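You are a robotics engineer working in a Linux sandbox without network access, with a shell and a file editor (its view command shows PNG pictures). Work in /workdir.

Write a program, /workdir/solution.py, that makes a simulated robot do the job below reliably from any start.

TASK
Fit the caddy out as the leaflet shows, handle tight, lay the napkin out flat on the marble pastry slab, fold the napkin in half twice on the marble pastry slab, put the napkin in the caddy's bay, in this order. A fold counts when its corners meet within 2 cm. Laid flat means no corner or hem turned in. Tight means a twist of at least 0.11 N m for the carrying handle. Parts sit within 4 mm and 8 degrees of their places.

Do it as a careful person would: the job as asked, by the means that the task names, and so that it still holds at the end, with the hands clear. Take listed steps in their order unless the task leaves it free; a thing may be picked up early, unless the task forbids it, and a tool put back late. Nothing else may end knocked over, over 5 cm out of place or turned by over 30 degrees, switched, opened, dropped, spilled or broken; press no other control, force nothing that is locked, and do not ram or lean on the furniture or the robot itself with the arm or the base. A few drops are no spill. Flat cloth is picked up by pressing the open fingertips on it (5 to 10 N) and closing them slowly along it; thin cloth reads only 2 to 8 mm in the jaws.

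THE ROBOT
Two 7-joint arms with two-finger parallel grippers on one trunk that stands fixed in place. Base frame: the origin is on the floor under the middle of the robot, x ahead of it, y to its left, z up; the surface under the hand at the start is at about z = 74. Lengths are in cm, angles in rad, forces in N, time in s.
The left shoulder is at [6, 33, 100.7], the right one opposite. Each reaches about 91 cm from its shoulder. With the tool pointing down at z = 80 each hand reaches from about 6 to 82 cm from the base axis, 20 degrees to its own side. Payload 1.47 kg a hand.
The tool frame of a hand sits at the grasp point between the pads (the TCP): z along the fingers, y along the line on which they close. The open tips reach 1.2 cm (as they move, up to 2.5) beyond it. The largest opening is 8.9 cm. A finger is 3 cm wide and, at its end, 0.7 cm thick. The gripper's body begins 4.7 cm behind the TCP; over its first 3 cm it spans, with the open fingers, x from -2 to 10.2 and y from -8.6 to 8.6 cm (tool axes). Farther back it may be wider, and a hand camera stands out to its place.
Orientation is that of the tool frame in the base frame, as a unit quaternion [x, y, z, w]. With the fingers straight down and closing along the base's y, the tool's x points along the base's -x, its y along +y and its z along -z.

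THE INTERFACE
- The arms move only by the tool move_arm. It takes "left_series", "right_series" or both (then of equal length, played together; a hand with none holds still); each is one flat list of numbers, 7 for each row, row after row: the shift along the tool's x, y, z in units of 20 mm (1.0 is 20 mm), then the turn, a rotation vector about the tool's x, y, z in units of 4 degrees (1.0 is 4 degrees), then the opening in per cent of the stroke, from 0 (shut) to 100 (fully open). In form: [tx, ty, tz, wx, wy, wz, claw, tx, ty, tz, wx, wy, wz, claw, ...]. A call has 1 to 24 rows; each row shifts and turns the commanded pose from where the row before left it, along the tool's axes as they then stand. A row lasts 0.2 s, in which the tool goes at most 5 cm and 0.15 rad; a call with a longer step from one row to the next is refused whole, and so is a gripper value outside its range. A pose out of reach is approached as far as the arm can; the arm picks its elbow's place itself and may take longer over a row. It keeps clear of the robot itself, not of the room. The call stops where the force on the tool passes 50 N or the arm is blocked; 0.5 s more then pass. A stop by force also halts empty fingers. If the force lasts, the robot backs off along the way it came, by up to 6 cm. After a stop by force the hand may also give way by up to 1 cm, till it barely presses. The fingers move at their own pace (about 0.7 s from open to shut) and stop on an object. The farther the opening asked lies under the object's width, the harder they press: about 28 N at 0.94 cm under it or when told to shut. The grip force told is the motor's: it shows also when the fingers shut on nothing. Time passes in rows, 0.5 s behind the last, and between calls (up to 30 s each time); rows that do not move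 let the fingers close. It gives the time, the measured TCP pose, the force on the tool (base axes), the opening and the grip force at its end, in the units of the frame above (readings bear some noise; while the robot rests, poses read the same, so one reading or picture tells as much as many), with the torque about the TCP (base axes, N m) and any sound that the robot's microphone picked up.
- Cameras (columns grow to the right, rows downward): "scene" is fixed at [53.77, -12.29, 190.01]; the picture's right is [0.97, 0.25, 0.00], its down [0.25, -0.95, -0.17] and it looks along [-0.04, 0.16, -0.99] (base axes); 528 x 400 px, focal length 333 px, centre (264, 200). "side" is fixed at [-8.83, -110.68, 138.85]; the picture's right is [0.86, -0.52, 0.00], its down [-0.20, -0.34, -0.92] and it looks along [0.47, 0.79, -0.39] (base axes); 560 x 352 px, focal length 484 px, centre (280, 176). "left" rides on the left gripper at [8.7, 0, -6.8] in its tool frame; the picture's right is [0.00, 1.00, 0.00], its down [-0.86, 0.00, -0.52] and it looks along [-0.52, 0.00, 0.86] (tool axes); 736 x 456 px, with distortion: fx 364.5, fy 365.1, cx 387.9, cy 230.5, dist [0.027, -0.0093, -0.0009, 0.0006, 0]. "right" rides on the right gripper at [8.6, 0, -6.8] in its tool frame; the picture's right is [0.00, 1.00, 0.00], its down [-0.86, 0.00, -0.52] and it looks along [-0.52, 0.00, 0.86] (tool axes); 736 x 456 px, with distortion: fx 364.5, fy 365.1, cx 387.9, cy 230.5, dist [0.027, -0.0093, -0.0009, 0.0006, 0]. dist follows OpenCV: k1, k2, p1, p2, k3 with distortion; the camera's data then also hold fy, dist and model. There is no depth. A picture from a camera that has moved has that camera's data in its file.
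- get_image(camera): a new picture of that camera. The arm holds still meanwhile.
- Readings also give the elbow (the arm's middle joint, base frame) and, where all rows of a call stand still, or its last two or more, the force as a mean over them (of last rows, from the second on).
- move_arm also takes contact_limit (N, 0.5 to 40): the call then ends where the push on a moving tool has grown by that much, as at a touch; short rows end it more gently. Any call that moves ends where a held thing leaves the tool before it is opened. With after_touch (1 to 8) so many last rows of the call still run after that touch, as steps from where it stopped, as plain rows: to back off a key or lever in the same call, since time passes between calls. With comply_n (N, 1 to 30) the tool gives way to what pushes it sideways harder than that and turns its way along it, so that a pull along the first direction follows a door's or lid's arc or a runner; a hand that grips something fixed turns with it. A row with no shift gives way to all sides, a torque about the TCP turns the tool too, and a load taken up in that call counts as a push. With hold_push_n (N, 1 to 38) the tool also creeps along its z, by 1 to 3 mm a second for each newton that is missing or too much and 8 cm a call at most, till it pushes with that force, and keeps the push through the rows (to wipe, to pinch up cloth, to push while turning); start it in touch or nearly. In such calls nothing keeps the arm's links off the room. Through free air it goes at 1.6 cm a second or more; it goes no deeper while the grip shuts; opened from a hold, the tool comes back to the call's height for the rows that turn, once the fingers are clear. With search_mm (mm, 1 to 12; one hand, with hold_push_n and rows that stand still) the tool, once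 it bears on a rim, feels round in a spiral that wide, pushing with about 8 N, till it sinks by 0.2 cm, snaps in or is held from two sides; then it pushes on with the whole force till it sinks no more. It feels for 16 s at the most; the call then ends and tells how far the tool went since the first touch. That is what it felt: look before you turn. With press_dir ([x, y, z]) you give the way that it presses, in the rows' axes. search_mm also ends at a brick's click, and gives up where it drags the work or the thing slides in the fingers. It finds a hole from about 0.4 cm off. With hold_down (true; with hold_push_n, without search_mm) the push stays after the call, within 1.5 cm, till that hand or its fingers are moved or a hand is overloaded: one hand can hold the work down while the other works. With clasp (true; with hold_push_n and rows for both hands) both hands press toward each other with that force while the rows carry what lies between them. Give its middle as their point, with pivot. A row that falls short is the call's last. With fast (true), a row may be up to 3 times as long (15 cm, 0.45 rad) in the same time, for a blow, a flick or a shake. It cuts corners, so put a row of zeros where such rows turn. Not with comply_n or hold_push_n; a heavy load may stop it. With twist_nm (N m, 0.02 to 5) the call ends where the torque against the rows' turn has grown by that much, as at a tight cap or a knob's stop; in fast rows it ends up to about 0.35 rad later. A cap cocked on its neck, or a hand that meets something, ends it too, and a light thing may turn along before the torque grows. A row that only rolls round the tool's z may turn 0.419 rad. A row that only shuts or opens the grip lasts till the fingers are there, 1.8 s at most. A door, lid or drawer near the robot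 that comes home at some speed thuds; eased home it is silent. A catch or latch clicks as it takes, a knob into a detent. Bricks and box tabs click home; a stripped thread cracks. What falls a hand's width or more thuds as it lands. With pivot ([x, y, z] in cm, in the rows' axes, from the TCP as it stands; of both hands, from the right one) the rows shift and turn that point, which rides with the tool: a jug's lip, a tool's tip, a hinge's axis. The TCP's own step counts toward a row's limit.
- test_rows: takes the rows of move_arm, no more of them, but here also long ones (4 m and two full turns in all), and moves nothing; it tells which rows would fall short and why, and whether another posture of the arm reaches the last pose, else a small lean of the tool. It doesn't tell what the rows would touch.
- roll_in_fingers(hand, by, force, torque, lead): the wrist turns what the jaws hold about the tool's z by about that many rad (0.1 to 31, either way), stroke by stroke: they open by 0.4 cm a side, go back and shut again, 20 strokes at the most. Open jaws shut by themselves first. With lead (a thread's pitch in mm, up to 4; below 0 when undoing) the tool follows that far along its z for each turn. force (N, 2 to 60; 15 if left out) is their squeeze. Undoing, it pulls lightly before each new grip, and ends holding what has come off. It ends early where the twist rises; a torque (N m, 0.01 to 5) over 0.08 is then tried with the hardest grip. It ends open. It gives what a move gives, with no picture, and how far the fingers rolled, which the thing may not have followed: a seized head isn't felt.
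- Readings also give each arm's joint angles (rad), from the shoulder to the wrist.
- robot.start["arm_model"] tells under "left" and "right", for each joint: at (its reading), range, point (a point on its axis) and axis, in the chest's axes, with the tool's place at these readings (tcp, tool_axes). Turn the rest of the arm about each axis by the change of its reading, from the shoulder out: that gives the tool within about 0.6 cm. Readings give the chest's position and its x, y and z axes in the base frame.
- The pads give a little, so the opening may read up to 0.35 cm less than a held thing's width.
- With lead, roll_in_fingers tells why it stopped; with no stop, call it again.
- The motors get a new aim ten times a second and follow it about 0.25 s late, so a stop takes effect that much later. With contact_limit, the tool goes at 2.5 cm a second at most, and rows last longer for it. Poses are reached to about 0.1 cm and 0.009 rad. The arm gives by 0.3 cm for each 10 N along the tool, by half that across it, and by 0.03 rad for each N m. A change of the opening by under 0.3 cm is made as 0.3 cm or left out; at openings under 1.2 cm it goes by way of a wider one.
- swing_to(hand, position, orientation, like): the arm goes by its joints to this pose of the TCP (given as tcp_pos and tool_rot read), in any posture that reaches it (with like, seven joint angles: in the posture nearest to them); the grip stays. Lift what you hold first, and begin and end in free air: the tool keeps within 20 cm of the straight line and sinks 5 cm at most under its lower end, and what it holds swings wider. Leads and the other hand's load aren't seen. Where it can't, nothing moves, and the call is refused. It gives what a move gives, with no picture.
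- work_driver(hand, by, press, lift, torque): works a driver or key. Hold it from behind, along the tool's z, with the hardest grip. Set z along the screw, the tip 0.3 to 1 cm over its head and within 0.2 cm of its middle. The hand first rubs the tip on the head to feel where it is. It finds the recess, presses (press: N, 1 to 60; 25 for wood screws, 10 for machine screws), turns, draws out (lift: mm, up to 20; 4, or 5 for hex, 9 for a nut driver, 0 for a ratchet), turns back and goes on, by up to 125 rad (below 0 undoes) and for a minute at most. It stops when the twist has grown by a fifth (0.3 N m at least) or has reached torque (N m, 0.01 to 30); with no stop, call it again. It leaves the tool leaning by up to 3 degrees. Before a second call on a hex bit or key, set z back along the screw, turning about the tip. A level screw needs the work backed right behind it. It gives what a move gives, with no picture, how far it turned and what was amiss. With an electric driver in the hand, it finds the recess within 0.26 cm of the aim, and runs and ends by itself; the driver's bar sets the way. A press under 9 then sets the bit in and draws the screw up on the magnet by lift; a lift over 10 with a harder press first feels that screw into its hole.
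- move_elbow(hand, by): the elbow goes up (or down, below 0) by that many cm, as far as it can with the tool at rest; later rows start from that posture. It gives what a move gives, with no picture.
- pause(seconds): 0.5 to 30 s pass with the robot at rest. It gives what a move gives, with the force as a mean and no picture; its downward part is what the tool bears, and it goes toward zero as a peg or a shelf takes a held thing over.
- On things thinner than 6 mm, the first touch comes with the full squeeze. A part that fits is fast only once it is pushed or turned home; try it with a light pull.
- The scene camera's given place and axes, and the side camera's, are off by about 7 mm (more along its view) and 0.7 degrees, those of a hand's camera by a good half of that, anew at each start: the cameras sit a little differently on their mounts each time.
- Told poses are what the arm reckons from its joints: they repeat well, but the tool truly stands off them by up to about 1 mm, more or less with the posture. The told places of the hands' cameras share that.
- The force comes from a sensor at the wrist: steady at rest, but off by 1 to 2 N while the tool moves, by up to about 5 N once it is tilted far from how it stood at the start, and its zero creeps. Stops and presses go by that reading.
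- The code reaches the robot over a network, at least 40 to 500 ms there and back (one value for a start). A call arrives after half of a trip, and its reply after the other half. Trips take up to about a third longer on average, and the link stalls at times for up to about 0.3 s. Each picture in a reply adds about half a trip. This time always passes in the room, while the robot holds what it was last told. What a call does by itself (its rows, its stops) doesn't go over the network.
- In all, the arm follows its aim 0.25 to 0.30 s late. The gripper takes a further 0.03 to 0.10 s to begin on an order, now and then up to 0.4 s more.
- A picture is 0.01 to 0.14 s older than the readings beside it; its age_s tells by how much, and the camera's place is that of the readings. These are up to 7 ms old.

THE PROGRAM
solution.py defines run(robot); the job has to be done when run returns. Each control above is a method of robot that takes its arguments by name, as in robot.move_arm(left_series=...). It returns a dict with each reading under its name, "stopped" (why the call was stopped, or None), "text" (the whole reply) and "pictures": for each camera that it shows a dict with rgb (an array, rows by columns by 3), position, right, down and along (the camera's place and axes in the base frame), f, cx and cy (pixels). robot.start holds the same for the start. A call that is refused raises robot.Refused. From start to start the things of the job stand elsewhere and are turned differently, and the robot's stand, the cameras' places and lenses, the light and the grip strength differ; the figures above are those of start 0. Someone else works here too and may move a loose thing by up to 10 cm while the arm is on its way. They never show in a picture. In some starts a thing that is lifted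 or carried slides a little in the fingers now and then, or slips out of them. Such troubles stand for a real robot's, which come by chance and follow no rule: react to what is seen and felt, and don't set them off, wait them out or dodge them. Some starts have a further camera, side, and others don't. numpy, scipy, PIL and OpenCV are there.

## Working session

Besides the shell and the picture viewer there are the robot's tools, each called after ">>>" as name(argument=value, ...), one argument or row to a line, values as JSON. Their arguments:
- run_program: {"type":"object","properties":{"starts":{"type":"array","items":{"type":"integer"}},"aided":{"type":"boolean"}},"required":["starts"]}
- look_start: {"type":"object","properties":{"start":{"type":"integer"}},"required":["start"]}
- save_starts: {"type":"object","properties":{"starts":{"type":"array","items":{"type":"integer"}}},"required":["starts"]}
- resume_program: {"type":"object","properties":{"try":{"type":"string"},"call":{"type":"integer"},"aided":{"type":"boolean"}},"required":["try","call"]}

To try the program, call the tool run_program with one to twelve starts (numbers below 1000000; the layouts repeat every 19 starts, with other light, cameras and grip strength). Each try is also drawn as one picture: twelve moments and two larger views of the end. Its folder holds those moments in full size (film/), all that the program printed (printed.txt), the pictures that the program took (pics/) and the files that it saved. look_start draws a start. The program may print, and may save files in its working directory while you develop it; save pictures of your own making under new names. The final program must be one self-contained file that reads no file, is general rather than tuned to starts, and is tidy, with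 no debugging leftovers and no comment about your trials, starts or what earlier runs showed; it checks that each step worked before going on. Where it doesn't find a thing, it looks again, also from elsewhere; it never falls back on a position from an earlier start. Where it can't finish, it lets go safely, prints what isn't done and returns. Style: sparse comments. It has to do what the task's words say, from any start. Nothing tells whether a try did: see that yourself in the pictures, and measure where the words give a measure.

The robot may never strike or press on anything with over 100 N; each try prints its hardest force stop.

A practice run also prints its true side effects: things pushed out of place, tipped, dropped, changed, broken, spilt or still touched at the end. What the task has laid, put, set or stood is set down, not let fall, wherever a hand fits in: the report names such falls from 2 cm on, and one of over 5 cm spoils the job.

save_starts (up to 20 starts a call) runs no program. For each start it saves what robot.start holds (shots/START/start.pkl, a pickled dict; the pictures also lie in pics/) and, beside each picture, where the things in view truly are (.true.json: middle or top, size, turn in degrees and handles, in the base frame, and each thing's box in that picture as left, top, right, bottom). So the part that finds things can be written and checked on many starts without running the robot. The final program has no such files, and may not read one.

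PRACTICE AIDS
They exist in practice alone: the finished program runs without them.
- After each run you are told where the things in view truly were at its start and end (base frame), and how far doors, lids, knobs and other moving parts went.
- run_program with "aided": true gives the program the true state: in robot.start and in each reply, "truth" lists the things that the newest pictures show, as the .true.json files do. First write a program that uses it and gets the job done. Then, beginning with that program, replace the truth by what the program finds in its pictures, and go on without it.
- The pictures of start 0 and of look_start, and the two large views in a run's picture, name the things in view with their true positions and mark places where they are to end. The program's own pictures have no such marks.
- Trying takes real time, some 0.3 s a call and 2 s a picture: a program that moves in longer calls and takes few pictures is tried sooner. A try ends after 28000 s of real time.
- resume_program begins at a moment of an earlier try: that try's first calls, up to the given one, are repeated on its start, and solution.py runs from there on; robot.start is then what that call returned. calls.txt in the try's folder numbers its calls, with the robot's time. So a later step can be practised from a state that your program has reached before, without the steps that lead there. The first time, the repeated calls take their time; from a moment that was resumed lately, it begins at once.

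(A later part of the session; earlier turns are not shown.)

```bash
cd /workdir; tail -c +28700 src/cloth_do.py; echo ------; cat src/cloth_see.py
```

```text
n True
            places = [along + 4, along - 4]
        else:
            places = np.clip(along + np.array([0, 4, -4, 8, -8]), 11 - SLAB[0] / 2, SLAB[0] / 2 - 11)
        for place in places:
            there = Hem(*brink.world([(JUT - length, place + HALF / 2), (JUT - length, place - HALF / 2)]))
            if abs(place) < SLAB[0] / 2 - 10 and self.choose(holds(there), lambda hold: paths(hold, there))[1:]:
                goal = Rect(brink.world((JUT - 6, place)), brink.angle + np.pi / 2)
                hold = Hold("slide", end - 6 * edge.inward, across(edge.inward), 2.0, 4.0, False)
                return self.attempt([(0, hold)], lambda hold: [(0, self.sliding(hold, goal))], self.slide)
        return False

    def lay_out(self, cloth):
        """One move toward the napkin lying flat on the slab; when it does, the first fold."""
        if cloth.area < 0.83 * SIDE ** 2 or max(depth for depth, _, _ in cloth.dents) > 6:
            return self.spread(cloth)
        dents = [dent for dent in cloth.dents if dent[0] > DENT]
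        dented, before = sum(depth for depth, _, _ in dents), self.dented
        astray = self.slab.margin(cloth.corners).min() < 0.2 or self.room.distance(at(cloth.corners, self.rig.table)).min() < 0.5
        if astray and self.idle < 8 and self.shift(cloth):
            return
        if dents and dented < before - 0.7:
            self.dented = dented
            if any([self.smooth(place, out, max(4.8, depth + 1.5), depth) for depth, place, out in dents]):
                return
        if dents or astray or not (self.fold(cloth) or self.shift(cloth)):
            self.spread(cloth, list(ways_to_turn(cloth, self.pinch("BCDE"), self.chance.choice([INSET, 4.5]))))

    def fold(self, cloth):
        pinch, inset = self.pinch(FOLD1), self.chance.choice(INSETS)
        options = [(-3 * sign, Hold("fold", edge.ends.mean(0), -edge.inward, span=edge.length - 2 * inset, sense=-1, **pinch))
                   for sign in (1, -1) for edge in [facing(cloth, sign * ray(self.slab.angle))]]
        return self.attempt(options, lambda hold: self.arc(hold, facing(cloth, ray(hold.frame.angle)), -0.3), self.carry)

    def fold_again(self, cloth):
        def holds(edge):
            return [(0, by_faces("fold", self.room.brink, edge, SIDE, -1, (0.35, 0, -0.25, -0.6)))]

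        return self.from_brink(cloth, SIDE, holds, lambda hold, edge: self.arc(hold, edge, 0.4))

    def stow(self, cloth):
        def holds(edge):
            return [(4 * tilt, by_faces("stow", self.room.brink, edge, HALF, sense, (0.55, 0, 0, 0, sense * tilt / 2, sense * tilt)))
                    for tilt in (0.5, 0.25, 0, -0.2) for sense in (1, -1)]

        if self.juts(cloth):
            self.room.park("right")
            self.fitter.find_caddy()
        return self.from_brink(cloth, HALF, holds, lambda hold, edge: self.into_bay(hold))

    def tuck_in(self, cloth):
        """Slides the packet to the middle of the bay."""
        holds = [Hold("slide", cloth.shape.centre, edge.inward, 2.0, 4.0, False) for edge in cloth.edges[:2]]
        spin = wrap(4 * (self.bay.angle - cloth.shape.angle)) / 4
        return self.attempt([(0, hold) for hold in holds],
                            lambda hold: [(0, self.sliding(hold, Rect(self.bay.centre, hold.frame.angle + spin)))], self.slide)

    def unfold(self, cloth):
        """Opens a fold that came out badly, if it can by the top layer's hem."""
        edge, once, self.spines = facing(cloth, self.spines[-1]), len(self.spines) == 1, []
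        pinch = dict(bite=5.6, pinned=False)
        self.spread(cloth, [(30 - 3 * sense, by_hem(edge, sense, pinch, 4.5)) for sense in (1, -1)] if once else None)

    def juts(self, cloth):
        return self.room.brink.local(cloth.outline)[:, 0].max() > 0

    def misfit(self, cloth):
        """How far the outline is from that of a napkin folded as often as this one was."""
        long = [len(self.spines) == 1 and abs(edge.way @ self.spines[0]) < 0.7 for edge in cloth.edges]
        gaps = abs(np.array([edge.length for edge in cloth.edges]) - np.where(long, SIDE, HALF))
        return max(gaps.max(), max(dent[0] for dent in cloth.dents[::3]) - 0.3) - 2.5 * self.juts(cloth)

    def open_corners(self, cloth):
        """The corners of the outline at which the napkin's own corners lie, each with its way out."""
        corners = [(edge.ends[0], -unit(edge.inward + cloth.edges[index - 1].inward)) for index, edge in enumerate(cloth.edges)]
        return sorted(corners, key=lambda corner: corner[1] @ sum(self.spines))[:3 - len(self.spines)]

    def mend(self, cloth):
        """Strokes out or undoes a fold whose corners do not meet; tells whether it had to."""
        flaws = [] if self.juts(cloth) else [(self.gap(cloth, *corner), *corner) for corner in self.open_corners(cloth)]
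        fair, limit = MEETING[len(self.spines) - 1]
        worst, before = max((flaw[0] for flaw in flaws), default=0), self.dented
        self.dented = min(worst, before)
        if fair < worst < before - 0.3 and any([self.smooth(place, out, 6.0, -0.2) for gap, place, out in flaws if gap > fair]):
            return True
        if worst > limit:
            self.unfold(cloth)
        return worst > limit

    def advance(self, cloth):
        """Makes the next move; tells whether the napkin lies folded in the bay instead."""
        on_caddy = self.caddy.margin(cloth.outline).max() > 0
        while self.spines and (self.misfit(cloth) > 4 or on_caddy and (len(self.spines) == 1 or self.bay.margin(cloth.centre) < 3)):
            self.spines.pop()
        progress = cloth.area + 2 * SIDE ** 2 * len(self.spines)
        self.idle = 0 if progress > self.widest + 30 or progress < self.widest - 400 else self.idle + 1
        self.widest = max(self.widest, progress) if self.idle else progress
        log(self.rig, 'STAGE', len(self.spines), self.idle, self.spines and self.misfit(cloth))
        if not self.spines:
            self.lay_out(cloth)
        elif self.idle > 12 or self.misfit(cloth) > 2.5:
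            self.unfold(cloth)
        elif on_caddy and self.bay.margin(cloth.corners).min() < -0.5:
            self.tuck_in(cloth) or self.unfold(cloth)
        elif not self.mend(cloth):
            if on_caddy:
                return True
            (self.fold_again if len(self.spines) == 1 else self.stow)(cloth) or self.unfold(cloth)
        return False

    def do(self):
        for _ in range(MOVES):
            try:
                if self.advance(self.look()):
                    return
            except Halted:
                self.put_down()
        raise Failed("the napkin is not " + ("laid flat and folded", "folded a second time", "in the bay")[len(self.spines)])


MOVES, HALF = 70, 16.3
MEETING = (1.3, 1.8), (1.7, 2.0)
FOLD1, INSETS = "BC", [1.9]
------
# ---------------------------------------------------------------- seeing the napkin

SIDE = 33.0
PITCH = SIDE / 8
STRIPE = 0.75
CHECK = PITCH - STRIPE


def disc(radius):
    size = 2 * int(round(radius)) + 1
    return cv2.getStructuringElement(cv2.MORPH_ELLIPSE, (size, size))


def largest(mask):
    labels, _ = ndimage.label(mask)
    return ndimage.binary_fill_holes(labels == 1 + np.argmax(np.bincount(labels.ravel())[1:]))


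class Hem:
    """A straight stretch of the napkin's own edge, with the cloth on its left."""

    def __init__(self, start, end):
        self.ends, self.length, self.way = np.array([start, end]), norm(end - start), unit(end - start)
        self.inward = across(self.way)
        self.checks, self.corner = [], [0.0, 0.0]


def edges_of(shape):
    corners = shape.corners()
    return [Hem(start, end) for start, end in zip(corners, np.roll(corners, -1, 0))]


class Cloth:
    """The napkin as pictures from above show it: outline, whole checks and hems."""

    def __init__(self, views, centre, z, slab):
        self.grid = grid = Grid(centre, 42, 0.125, z)
        self.rgb, self.seen = np.zeros(grid.shape + (3,), np.uint8), np.zeros(grid.shape, bool)
        for view in views:
            seen = view.sees(grid.points)
            self.rgb[seen], self.seen = view.sample(view.rgb, grid.points)[seen], self.seen | seen
        self.tone = greenness(self.rgb)
        sure = self.seen & (self.tone > 0.25)
        if sure.sum() * grid.step ** 2 < 30:
            raise Failed("the napkin is not in view")
        green = (self.seen & (self.tone > 0.33 * np.median(self.tone[sure]))).astype(np.uint8)
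        green = cv2.morphologyEx(green, cv2.MORPH_OPEN, disc(1))
        self.mask = self._with_border(largest(cv2.morphologyEx(green, cv2.MORPH_CLOSE, disc(1.1 / grid.step))), slab)
        self.green = (green > 0) & self.mask
        self.area = self.mask.sum() * grid.step ** 2
        self.centre = grid.xy[self.mask].mean(0)
        self.cut = grid.xy[ndimage.binary_dilation(self.mask, iterations=8) & ~self.seen]
        contour = max(cv2.findContours(self.mask.astype(np.uint8), cv2.RETR_EXTERNAL,
                                       cv2.CHAIN_APPROX_NONE)[0], key=len)
        self.outline = grid.place(contour[:, 0, ::-1])
        if cv2.contourArea(self.outline.astype(np.float32), oriented=True) < 0:
            self.outline = self.outline[::-1]
        self.checks = self._whole_checks()
        self.hems = self._hems()

    def _with_border(self, mask, slab):
        """Adds the pale stripes along the edge, which are yellower than the marble beside them."""
        logs = np.log(cv2.GaussianBlur(self.rgb.astype(np.float32), (0, 0), 1.0) + 4)
        tint, away = logs[..., 1] - logs[..., 2], ndimage.distance_transform_edt(~mask) * self.grid.step
        marble = self.seen & (slab.margin(self.grid.xy) > 0.5)
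        ring = (marble & (away > 1.3) & (away < 3)).astype(np.float32)
        beside = cv2.GaussianBlur(tint * ring, (0, 0), 12) / (cv2.GaussianBlur(ring, (0, 0), 12) + 1e-6)
        pale = marble & (away < 1.1) & (tint > beside + 0.065)
        return largest(mask | cv2.morphologyEx((mask | pale).astype(np.uint8), cv2.MORPH_OPEN, disc(2)))

    @cached_property
    def shape(self):
        """The rectangle that fits the outline best."""
        centre, size, angle = cv2.minAreaRect(self.outline.astype(np.float32))
        rect = Rect(centre, math.radians(angle), size)
        for _ in range(3):
            local = rect.local(self.outline)
            axis = np.argmin(rect.size / 2 - abs(local), 1)
            sides = [local[(axis == i) & (sign * local[:, i] > 0)] for i in (0, 1) for sign in (-1, 1)]
            if min(map(len, sides)) < 10:
                break
            spread = np.concatenate([(side - side.mean(0)) @ (1, 1j) * (1j if i < 2 else 1) for i, side in enumerate(sides)])
            low, high = np.reshape([np.median(side[:, i // 2]) for i, side in enumerate(sides)], (2, 2)).T
            rect = Rect(rect.world((low + high) / 2), rect.angle + np.angle((spread ** 2).sum()) / 2, high - low)
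        return rect

    @cached_property
    def corners(self):
        """Where the straight lines along the outline's four sides cross."""
        lines = []
        for edge in edges_of(self.shape):
            along, inward = ((self.outline - edge.ends.mean(0)) @ way for way in (edge.way, edge.inward))
            weight, line = 1.0 * ((abs(along) < edge.length / 2 - 1.5) & (inward < 4)), np.zeros(2)
            for _ in range(8 * (weight.sum() > 10)):
                line = np.polyfit(along, inward, 1, w=weight / np.hypot(1, (inward - np.polyval(line, along)) / 0.25))
            normal = edge.inward - line[0] * edge.way
            lines.append((*normal, normal @ edge.ends.mean(0) + line[1]))
        lines = np.array(lines)
        return np.array([np.linalg.lstsq(pair[:, :2], pair[:, 2], rcond=None)[0] for pair in np.stack([np.roll(lines, 1, 0), lines], 1)])

    @cached_property
    def edges(self):
        return [Hem(start, end) for start, end in zip(self.corners, np.roll(self.corners, -1, 0))]

    @cached_property
    def dents(self):
        """Where the outline falls short of a whole napkin's, as (depth, place on the outline, way out)."""
        dents = []
        for index, edge in enumerate(self.edges):
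            before, after = self.edges[index - 1], self.edges[index - 3]
            out = -unit(edge.inward + before.inward)
            near = self.outline[np.argmin(np.linalg.norm(self.outline - edge.ends[0], axis=1))]
            gap = norm(near - edge.ends[0])
            dents.append((gap, near, out if gap < 1.5 else unit(out + unit(edge.ends[0] - near))))
            along, inward = ((self.outline - edge.ends[0]) @ way for way in (edge.way, edge.inward))
            for share in (0.27, 0.73):
                notch = inward * ((inward < 8) & (abs(along - share * edge.length) < 0.23 * edge.length)
                                  & (np.minimum(along, edge.length - along) > 2 + 1.5 * inward))
                short = SIDE - before.length - share * (after.length - before.length)
                place = self.outline[np.argmax(notch)] if notch.max() > short else edge.ends[0] + share * edge.length * edge.way
                dents.append((max(notch.max(), short), place, -edge.inward))
        return dents

    def covers(self, xy):
        return self.grid.read(self.mask, xy) > 0.5

    def _whole_checks(self):
        checks = []
        labels, _ = ndimage.label(self.green)
        for index, box in enumerate(ndimage.find_objects(labels), 1):
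            xy = self.grid.xy[box][labels[box] == index]
            area = len(xy) * self.grid.step ** 2
            if not 0.72 * CHECK ** 2 < area < 1.3 * CHECK ** 2:
                continue
            centre = xy.mean(0)
            angle = (np.angle(np.sum(((xy - centre) @ [1, 1j]) ** 4)) + np.pi) / 4
            local = (xy - centre) @ np.array([ray(angle), across(ray(angle))]).T
            sides = np.ptp(local, axis=0)
            if area > 0.86 * sides.prod() and np.all(abs(sides - CHECK) < 0.65):
                checks.append((centre, angle))
        return checks

    def _hems(self):
        hems = []
        probe = np.array([(out, side) for out in (1.5, 2.2, 2.9) for side in (-1.1, 0, 1.1)])
        for (centre, angle), quarter in itertools.product(self.checks, range(4)):
            out = ray(angle + quarter * np.pi / 2)
            edge = centre + out * CHECK / 2
            beyond = edge + probe @ np.array([out, across(out)])
            if self.covers(beyond).any() or self.grid.read(self.seen, beyond).min() < 0.5:
                continue
            found = Hem(*self._follow(self.outline[np.argmin(np.linalg.norm(self.outline - edge, axis=1))], across(out)))
            if abs(found.way @ out) > 0.13 or not -0.5 < (edge - found.ends[0]) @ found.inward < STRIPE + 0.5:
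                continue
            for hem in hems:
                if np.linalg.norm(hem.ends - found.ends, axis=1).max() < 2.5:
                    break
            else:
                hems.append(hem := found)
            hem.checks.append(centre)
        for hem, other, end in itertools.product(hems, hems, (0, 1)):
            if abs(other.way @ hem.way) < 0.25 and norm(other.ends[1 - end] - hem.ends[end]) < 2.6:
                reach = (other.ends[0] - hem.ends[0]) @ other.inward / (hem.way @ other.inward)
                gap = np.linalg.norm(self.outline - hem.ends[0] - reach * hem.way, axis=1).min()
                hem.corner[end] = 1.0 if gap < 0.55 else 0.5
        return [hem for hem in hems if len(hem.checks) > 1 or any(hem.corner)]

    def tips(self):
        """Jutting points of the outline as (likeness to a true corner, place, way out), best first."""
        steps = np.linalg.norm(np.diff(self.outline, axis=0, append=self.outline[:1]), axis=1)
        run = np.cumsum(steps) - steps

        def outline_at(offset):
            return np.stack([np.interp(run + offset, run, xy, period=steps.sum()) for xy in self.outline.T], -1)

        arms = [(outline_at(5.0 * side) - outline_at(0.5 * side)) @ [1, 1j] for side in (-1, 1)]
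        bend = np.angle(-arms[1] / arms[0])
        slope = np.gradient(cv2.GaussianBlur(self.tone, (0, 0), 1.0))
        slope = (slope[0] + 1j * slope[1]) * ndimage.binary_erosion(self.mask, iterations=6)
        weave = slope ** 4 / (abs(slope) ** 2 + 1e-9)
        tips = []
        for i in np.flatnonzero((bend > 0.6) & (bend == ndimage.maximum_filter1d(bend, 41, mode="wrap"))):
            out = np.angle(-sum(arm[i] / abs(arm[i]) for arm in arms))
            near = np.linalg.norm(self.grid.xy - self.outline[i], axis=-1) < 8.0
            grain = weave[near].sum() / (abs(weave[near]).sum() + 1e-9)
            square = np.mean([np.real(grain * np.conj(arm[i] / abs(arm[i])) ** 4) for arm in arms])
            tips.append((square - 0.6 * abs(bend[i] - np.pi / 2), self.outline[i], ray(out)))
        return sorted(tips, key=lambda tip: -tip[0])

    def _follow(self, point, way):
        """The ends of the straight run of the outline through a point."""
        count = len(self.outline)
        middle = int(np.argmin(np.linalg.norm(self.outline - point, axis=1)))
        ring = np.roll(self.outline, count // 2 - middle, axis=0)
        for tolerance in (0.7, 0.9, 1.0):
            off = np.flatnonzero(abs((ring - point) @ across(way)) > tolerance)
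            first = off[off < count // 2].max(initial=-1) + 1
            run = ring[first:off[off > count // 2].min(initial=count)]
            along = (run - point) @ way
            core = run[(along > along.min() + 0.8) & (along < along.max() - 0.8)]
            if len(core) > 20:
                point, fitted = core.mean(0), np.linalg.svd(core - core.mean(0), full_matrices=False)[2][0]
                way = fitted * np.sign(fitted @ way)
        along, off = (run - point) @ way, (run - point) @ across(way)
        ends = []
        for limit, sign in ((along.min(), 1), (along.max(), -1)):
            near = abs(along - limit - 2.0 * sign) < 1.0
            ends.append(point + limit * way + (np.median(off[near]) if near.any() else 0) * across(way))
        return ends
```

```bash
cd /workdir; cat src/main.py src/dbg.py src/dbgc.py src/exp7.py src/exp11.py; echo -----; cat src/room.py
```

```text
# ---------------------------------------------------------------- the job

def run(robot):
    rig = Rig(robot)
    room = Room(rig)
    to_do = ["fit the caddy out", "lay out, fold and stow the napkin", "look the caddy over"]
    try:
        slab, views = survey(rig, room)
        fitter = Fitter(rig, room, slab, views)
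        for step in (fitter.fit_out, Napkin(rig, room, slab, fitter).do, fitter.fit_out):
            step()
            to_do.pop(0)
    except (Failed, Halted) as trouble:
        print(f"Stopped: {trouble}. Not done: {'; '.join(to_do)}.")
    for hand in HANDS:
        with suppress(Halted):
            room.park(hand)
import pickle, time, traceback
T0 = time.time(); LOG = open('log.txt', 'w')
def fmt(x):
    if isinstance(x, (np.ndarray, float, np.floating)): return np.round(x, 2).tolist()
    if isinstance(x, (tuple, list)): return [fmt(y) for y in x]
    if isinstance(x, dict): return {k: fmt(y) for k, y in x.items() if k not in ('box', 'size', 'name')}
    return x
def log(rig, *a):
    print('[%.0f/%.0f]' % (rig.state['time_s'], time.time() - T0), *[fmt(x) for x in a], file=LOG, flush=True)
TRUTH = {}
NPIC = [0]
def err(name, place):
    o = TRUTH.get({'handle': 'carrying handle', 'lid': 'mustard pot lid'}.get(name, name))
    return o and (place.along(SHAPES[name].height / 2) - o['centre'], o['tilt'])
def picture(self, camera):
    reply = self.robot.get_image(camera=camera)
    picture = reply["pictures"][camera]
    for o in reply.get('truth') or []: TRUTH[o['name']] = o
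    args = (camera, self.pose(camera), self.width(camera)) if camera in HANDS else ()
    NPIC[0] += 1
    pic = dict(picture); pic['rgb'] = cv2.imencode('.png', np.asarray(pic['rgb']))[1]
    pickle.dump(dict(picture=pic, args=args, mount=self.mount.get(camera), white=self.white.get(camera), table=self.table, truth=reply.get('truth'), time=self.state['time_s']), open('view_%03d_%s.pkl' % (NPIC[0], camera), 'wb'))
    return picture
Rig.picture = picture
_call = Rig.call
def call(self, name, **kw):
    try: return _call(self, name, **kw)
    finally:
        for line in self.state['text'].split('\n'):
            if 'out of reach' in line or 'sound' in line or 'clear of' in line or ('stop' in line and 'as was asked' not in line and 'so far' not in line): log(self, '  !', line[:200])
Rig.call = call
def _hinit(self, *a):
    Exception.__init__(self, *a); print('   HALTED', str(a)[:150], file=LOG, flush=True)
Halted.__init__ = _hinit
_look = Napkin.look
def look(self):
    cloth = _look(self); n = TRUTH.get('napkin')
    extra = ()
    if n:
        q = np.array(n['own_corners']); d = sorted(norm(a - b) for a, b in itertools.combinations(q, 2))
        extra = 'open', n['lies_open'], 'top', n.get('top_z'), 'gaps', np.round(d, 1), 'z', np.round(q[:, 2] - 74, 1)
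        if self.spines:
            w = self.spines[-1]; extra += 'local', np.round(Rect(q.mean(0), bearing(w)).local(q), 1)
    log(self.rig, 'LOOK', NPIC[0], *extra, 'area', cloth.area / SIDE ** 2, 'size', cloth.shape.size, 'edges', [e.length for e in cloth.edges], 'dents', np.round([d[0] for d in cloth.dents][::3 if self.spines else 1], 1), 'cut', len(cloth.cut), 'hems', [(round(h.length), sum(h.corner)) for h in cloth.hems])
    return cloth
Napkin.look = look
def log_plan(self, plan, options, t):
    if not plan: return log(self.rig, 'NO PLAN', [(round(w), h.kind) for w, h in options])
    hold, path, st = plan
    log(self.rig, 'LAY', hold.kind, hold.frame.centre, round(np.degrees(hold.frame.angle)), 2 * hold.points[0, 1], 'sense', hold.sense, list(st[0]), 'to', path[-1][0].centre - self.slab.centre, round(np.degrees(wrap(path[-1][0].angle + np.pi * (hold.sense < 0)))),
        'lean', [norm(split(r)[0]) for _, r in st[0].values()], [norm(split(r)[0]) for _, r in st[-1].values()], 'best', max((round(w), h.kind) for w, h in options), 'tag', hold.tag, 'cpu', time.process_time() - t, 'tests', TESTS[:]); TESTS.clear()
TESTS = []
_possible = Rig.possible
def possible(self, stations):
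    ok = _possible(self, stations); TESTS.append(ok and 1 or LAST[0]); return ok
Rig.possible = possible
LAST = ['']
def spy(robot):
    inner = robot.test_rows
    def test_rows(**k):
        try: r = inner(**k)
        except robot.Refused as e:
            print('test refused', e, file=LOG, flush=True); raise
        LAST[0] = r['text'].replace(' hand would fall short:', '').replace('the arm would meet', '')[:50]; return r
    robot.test_rows = test_rows
def setup(robot):
    rig = Rig(robot); room = Room(rig)
    for o in robot.start.get('truth', []): TRUTH[o['name']] = o
    slab, views = survey(rig, room)
    fitter = Fitter(rig, room, slab, views)
    for name, shape in SHAPES.items():
        fitter.seated.add(name); fitter.note(name, fitter.seat(name))
        o = TRUTH.get({'handle': 'carrying handle', 'lid': 'mustard pot lid'}.get(name, name))
        if o: room.add('loose ' + name, Rect(o['centre'], 0), o['centre'][2] + shape.height / 2, shape.radius)
    return rig, room, slab, fitter

def run(robot):
    try:
        try: spy(robot)
        except Exception: pass
        rig, room, slab, fitter = setup(robot)
        Napkin(rig, room, slab, fitter).do()
    except Exception:
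        print(traceback.format_exc(), file=LOG, flush=True)
CAP = 1500
def truth_gap(self, cloth, place, out):
    hand = "left" if place[1] > 14 else "right"
    self.room.park(OTHER[hand])
    o = ray(self.rig.outward(hand, place))
    self.room.view(hand, place - 3 * out + 2 * o, 24 + 6 * (self.caddy.margin(place) > 0), -3 * o)
    if hand == "left": self.room.park(hand)
    q = np.array(TRUTH['napkin']['own_corners'])
    q = q[np.argsort(np.linalg.norm(q[:, :2] - place, axis=1))[:2 * len(self.spines)]]
    gap = max(norm(a - b) for a, b in itertools.combinations(q, 2))
    log(self.rig, 'GAP', NPIC[0], len(self.spines), gap, 'place', place, 'out', out, 'spines', self.spines, 'q', np.round(at(Rect(place, bearing(out) - np.pi / 4).local(q), q[:, 2] - 74), 1))
    return gap
Napkin.gap = truth_gap
_let_go = Napkin.finish
def finish(self, hold, frame):
    inner = self.let_go
    def let_go(way):
        inner(way)
        if hold.kind in ('fold', 'hem'):
            self.rig.picture('right'); q = np.array(TRUTH['napkin']['own_corners'])
            log(self.rig, 'RELEASED', NPIC[0], np.round(sorted(norm(a - b) for a, b in itertools.combinations(q, 2)), 1), np.round(q[:, 2] - 74, 1))
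    self.let_go = let_go
    try: return _let_go(self, hold, frame)
    finally: del self.let_go
Napkin.finish = finish
_advance = Napkin.advance
def advance(self, cloth):
    if self.rig.state['time_s'] > CAP + 150 * len(self.spines): raise Failed('time cap')
    return _advance(self, cloth)
Napkin.advance = advance
_run = run
def run(robot):
    for o in robot.start.get('truth', []): TRUTH[o['name']] = o
    try: spy(robot)
    except Exception: pass
    try: _run(robot)
    except Exception: print(traceback.format_exc(), file=LOG, flush=True); print('CRASH')
    print('real', round(time.time() - T0))
-----
# ---------------------------------------------------------------- room for the hands

# The hand behind its fingers as spheres (x, y, z, radius) in the tool's axes.
BODY = np.array([(0, 0, -6.7, 2.0), (0, 3.3, -6.7, 2.0), (0, -3.3, -6.7, 2.0), (0, 6.5, -6.8, 2.2),
                 (0, -6.5, -6.8, 2.2), (4.2, 0, -7.0, 2.3), (8.0, 1.6, -7.1, 2.5), (8.0, -1.6, -7.1, 2.5),
                 (6, 0, -12, 3.0), (0, 0, -12, 4.4), (0, 0, -18, 5.2), (0, 0, -25, 5.5)])
FOREARM, UPPER_ARM, LINKS = 35.1, 29.8, np.linspace(0, 1, 5)
ARM_RADII = np.concatenate([BODY[:, 3], np.full(len(LINKS), 6.0)])
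WRIST_RANGE = 2.85
AMPLE = 3.0


def finger_shape(width):
    y, tip = width / 2, tip_length(width)
    one = np.array([(x, y + 0.38, tip - 0.4, 0.42) for x in (-1.1, 0, 1.1)]
                   + [(x, y + 0.6, tip - 1.7, 0.62) for x in (-0.9, 0.9)]
                   + [(x, y + 1.1, tip - 3.4, 1.1) for x in (-0.5, 0.5)] + [(0, y + 2.0, -3.4, 1.9)])
    return np.concatenate([one, one * (1, -1, 1, 1)])


SOLID_HAND = np.concatenate([finger_shape(width) for width in (STROKE, 6, 3, 0)])


class Room:
    """Boxes with rounded sides that the hands keep clear of, and ways between them."""

    def __init__(self, rig):
        self.rig, self.boxes = rig, {}
        self.brink = Rect((0, -999), -np.pi / 2)

    def add(self, name, rect, top, radius=0.0):
        self.boxes[name] = rect, top, radius

    def distance(self, points, skip=()):
        nearest = np.full(points.shape[:-1], 99.0)
        for name, (rect, top, radius) in self.boxes.items():
            if name not in skip:
                beside = np.linalg.norm(np.maximum(abs(rect.local(points)) - rect.size / 2, 0), axis=-1)
                nearest = np.minimum(nearest, np.hypot(np.maximum(beside - radius, 0), np.maximum(points[..., 2] - top, 0)))
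        return nearest

    def arm(self, hand, positions, axes):
        body = positions[:, None] + BODY[:, :3] @ axes.transpose(0, 2, 1)
        back = self.rig.shoulder[hand] - body[:, -1]
        wrist = body[:, -1] + 7.6 * unit(back - axes[..., 2] * (back * axes[..., 2]).sum(1, keepdims=True))
        span = np.linalg.norm(self.rig.shoulder[hand] - wrist, axis=1, keepdims=True)
        way, along = (self.rig.shoulder[hand] - wrist) / span, (span ** 2 + FOREARM ** 2 - UPPER_ARM ** 2) / (2 * span)
        forearm = along * way + np.sqrt(np.maximum(FOREARM ** 2 - along ** 2, 0)) * unit(UP - way * way[:, 2:])
        return np.concatenate([body, wrist[:, None] + LINKS[:, None] * forearm[:, None]], 1)

    def margins(self, hand, positions, axes, front, skip=(), floor=None):
        """The least room left in each pose by the arm and by the spheres at its front."""
        arm, ahead = self.arm(hand, positions, axes), positions[:, None] + front[:, :3] @ axes.transpose(0, 2, 1)
        beside, above = self.brink.local(arm)[..., 0], arm[..., 2] - max(self.rig.table, floor or 0)
        room = [4 * self.rig.slack(hand, positions, axes),
                (self.distance(np.concatenate([arm, ahead], 1), skip) - np.append(ARM_RADII, front[:, 3])).min(1),
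                (np.hypot(np.maximum(beside, 0), np.maximum(above, 0)) - ARM_RADII).min(1)]
        if floor:
            room.append((ahead[..., 2] - front[:, 3]).min(1) - floor + 0.4)
        return np.min(room, axis=0)

    def travel(self, hand, goal, front, floor, skip=(), grip=None, wanted=2.0):
        """Takes a hand to a pose by the lowest way that leaves the wanted room."""
        rig = self.rig
        start, ways = rig.pose(hand), []
        other = self.arm(OTHER[hand], *(part[None] for part in rig.pose(OTHER[hand])))[0]
        lowest = min((p + front[:, :3] @ axes.T)[:, 2].min() - p[2] for p, axes in (start, goal)) - front[:, 3].min()
        pose_at = rig.leg(hand, start, goal, rig.wrist(hand), 1)[1]
        aside = at(across(unit((goal[0] - start[0])[:2])), 0)
        options = lattice((0, 1.5, 3, 5, 8, 12, 17, 26), (0, -6, 6, -12, 12), (0.5, 1, 0))
        for lift, detour, turned in sorted(options, key=lambda option: abs(option) @ (1, 0.15, 0)):
            first, last = (rig.in_reach(hand, at(p, max(p[2], floor + 0.7 - lowest + lift)), axes) for p, axes in (start, goal))
            middle = rig.in_reach(hand, (first[0] + last[0]) / 2 + detour * aside, pose_at(turned)[1])
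            way = [first, (*middle, grip), last, goal]
            trace = rig.trace([{hand: stop} for stop in way], 1.5)[hand]
            positions, axes = (np.array(column) for column in list(zip(*trace))[:2])
            level = np.linalg.norm(positions[:, None, :2] - [start[0][:2], goal[0][:2]], axis=-1).min(1) > 1.0
            level |= np.array([min(norm(r - start[1]), norm(r - goal[1])) > 0.2 for r in axes])
            apart = np.linalg.norm(self.arm(hand, positions, axes)[:, :, None] - other, axis=-1) - ARM_RADII[:, None] - ARM_RADII
            margin = np.minimum(self.margins(hand, positions, axes, front, skip), apart.min((1, 2)))[level].min(initial=AMPLE)
            ways.append((margin - 0.002 * len(ways), way))
            if margin > wanted:
                break
        rig.go(hand, *max(ways, key=lambda way: way[0])[1])

    def reach(self, hand, goal, grip=None):
        self.travel(hand, goal, SOLID_HAND, self.rig.table + 9, grip=grip)

    def park(self, hand):
        """Takes a hand out of the way, after the other one if that blocks it."""
        rig, other = self.rig, OTHER[hand]
        if norm(rig.pose(hand)[0] - rig.parked(hand)[0]) < 1:
            return
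        for mover in (hand, other, hand):
            with suppress(Halted):
                self.reach(mover, rig.parked(mover), 100)
                if mover == hand:
                    return
        self.unwind(hand)

    def unwind(self, hand):
        """Parks a hand by the arm's joints, in the posture that the arm began with."""
        rig, (position, axes) = self.rig, self.rig.parked(hand)
        with suppress(Halted):
            rig.go(hand, rig.above(hand, 34))
        rig.call("swing_to", hand=hand, position=position.tolist(), like=rig.home[hand],
                 orientation=Rotation.from_matrix(axes).as_quat().tolist())

    def view(self, hand, spot, height, offset):
        try:
            self.reach(hand, self.rig.over(hand, spot, height, offset), 100)
        except Halted:
            self.park(hand)
            self.reach(hand, self.rig.over(hand, spot, height, offset), 100)
        return self.rig.look(hand)

    def postures(self, grips, leans, front, stiffness):
        """For hands given as (fingertips, heading, wrist) the best of their (lean, toward): score and axes."""
        options = []
        for hand, (tips, heading, wrist) in grips.items():
            choices = np.array(leans(hand, tips, heading))
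            axes = tool(heading, choices[:, 0], choices[:, 1])
            positions = tips - TIP * axes[..., 2]
            margin = np.minimum(self.margins(hand, positions, axes, front), min(AMPLE, 10 * (WRIST_RANGE - abs(wrist))))
            options.append((margin, choices[:, 0] ** 2 - choices[:, 0].min() ** 2, axes, self.arm(hand, positions, axes)))
        score, cost = options[0][:2]
        if len(options) == 2:
            (margin0, cost0, _, arm0), (margin1, cost1, _, arm1) = options
            apart = np.linalg.norm(arm0[:, None, :, None] - arm1[None, :, None], axis=-1)
            apart = (apart - ARM_RADII[:, None] - ARM_RADII).min((2, 3))
            score, cost = np.minimum(np.minimum.outer(margin0, margin1), apart - 1.0), np.add.outer(cost0, cost1)
        score = np.minimum(score, score / (1 + stiffness * cost))
        best = np.unravel_index(np.argmax(score - 2 * cost), score.shape)
        return float(score[best]), {hand: option[2][i] for hand, option, i in zip(grips, options, best)}


def calibrate(rig, hand, spot):
    """Finds how a camera sits on its mount, with bare marble behind the fingers."""
    for heading in rig.outward(hand, spot) + np.array([0.0, 0.5]):
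        views = []
        for height in (21, 14):
            position = at(spot + 0.25 * height * ray(heading), rig.table + height)
            rig.go(hand, (*rig.in_reach(hand, position, tool(heading, 0.4)), 100))
            views.append(rig.look(hand))
        rig.mount[hand] = fit_mount(views)
        if rig.mount[hand] is not None:
            return


def survey(rig, room):
    """Finds the slab, the leaflet and the table's height, and calibrates the cameras on the way."""
    for shift in ((0, 0), (10, 0), (0, 12), (0, -12)):
        spots = {hand: rig.shoulder[hand][:2] * (1, 0.75) + (43, 0) + shift for hand in HANDS}
        rig.move([{hand: rig.above(hand, 34, 100) for hand in HANDS},
                  {hand: rig.over(hand, spots[hand], 52, (-10, 0)) for hand in HANDS}])
        views = [rig.look(camera) for camera in ("left", "right", "scene")]
        slab, bare = find_slab(views, rig.table)
        if slab:
            break
    else:
        raise Failed("the marble slab was not found")
    rig.move([{hand: rig.over(hand, spots[hand] * (1, 0.6) + (27, 10), 44, (-36, spots[hand][1] / 2)) for hand in HANDS}])
    views += [rig.look(hand) for hand in HANDS]
    rig.move([{hand: rig.parked(hand) for hand in HANDS}])
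    for hand in HANDS:
        calibrate(rig, hand, bare)
        if hand == "right":
            rig.go(hand, (at(bare, rig.table + 5), tool(rig.outward(hand, bare))))
            if rig.go(hand, (at(bare, rig.table - 1), None), step=0.4, contact_limit=2):
                rig.call("pause", seconds=0.5)
                rig.table = rig.pose(hand)[0][2] - tip_length(rig.width(hand)) + 0.03 * rig.force(hand)[2]
        rig.go(hand, rig.above(hand, 16), rig.parked(hand))
    for view in views:
        view.correct(np.zeros(6) if rig.mount.get(view.hand) is None else rig.mount[view.hand])
    slab = refine_slab([view for view in views if view.hand], slab, rig.table)
    for view in views:
        white = marble_white(view, slab, rig.table)
        view.white = rig.white.setdefault(view.hand or "scene", np.array([215.0, 205, 190]) if white is None else white)
    room.brink = Rect(slab.world((0, -SLAB[1] / 2 - RIM)), slab.angle - np.pi / 2)
    leaflet = find_leaflet(views, slab, rig.table)
    log(rig, 'survey', slab.centre, slab.angle, rig.table, 'leaf', leaflet and (leaflet.centre, np.degrees(leaflet.angle)), find_leaflet.info, rig.mount, rig.white)
    if leaflet is None:
        raise Failed("the leaflet was not found")
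    for level in range(1, 5):
        room.add(f"leaflet {level}", Rect(leaflet.centre, leaflet.angle, (LEAFLET[0] * (1.25 - level / 4), LEAFLET[1])),
                 rig.table + LEAFLET_HEIGHT * level / 4, 0.3)
    return slab, views
```

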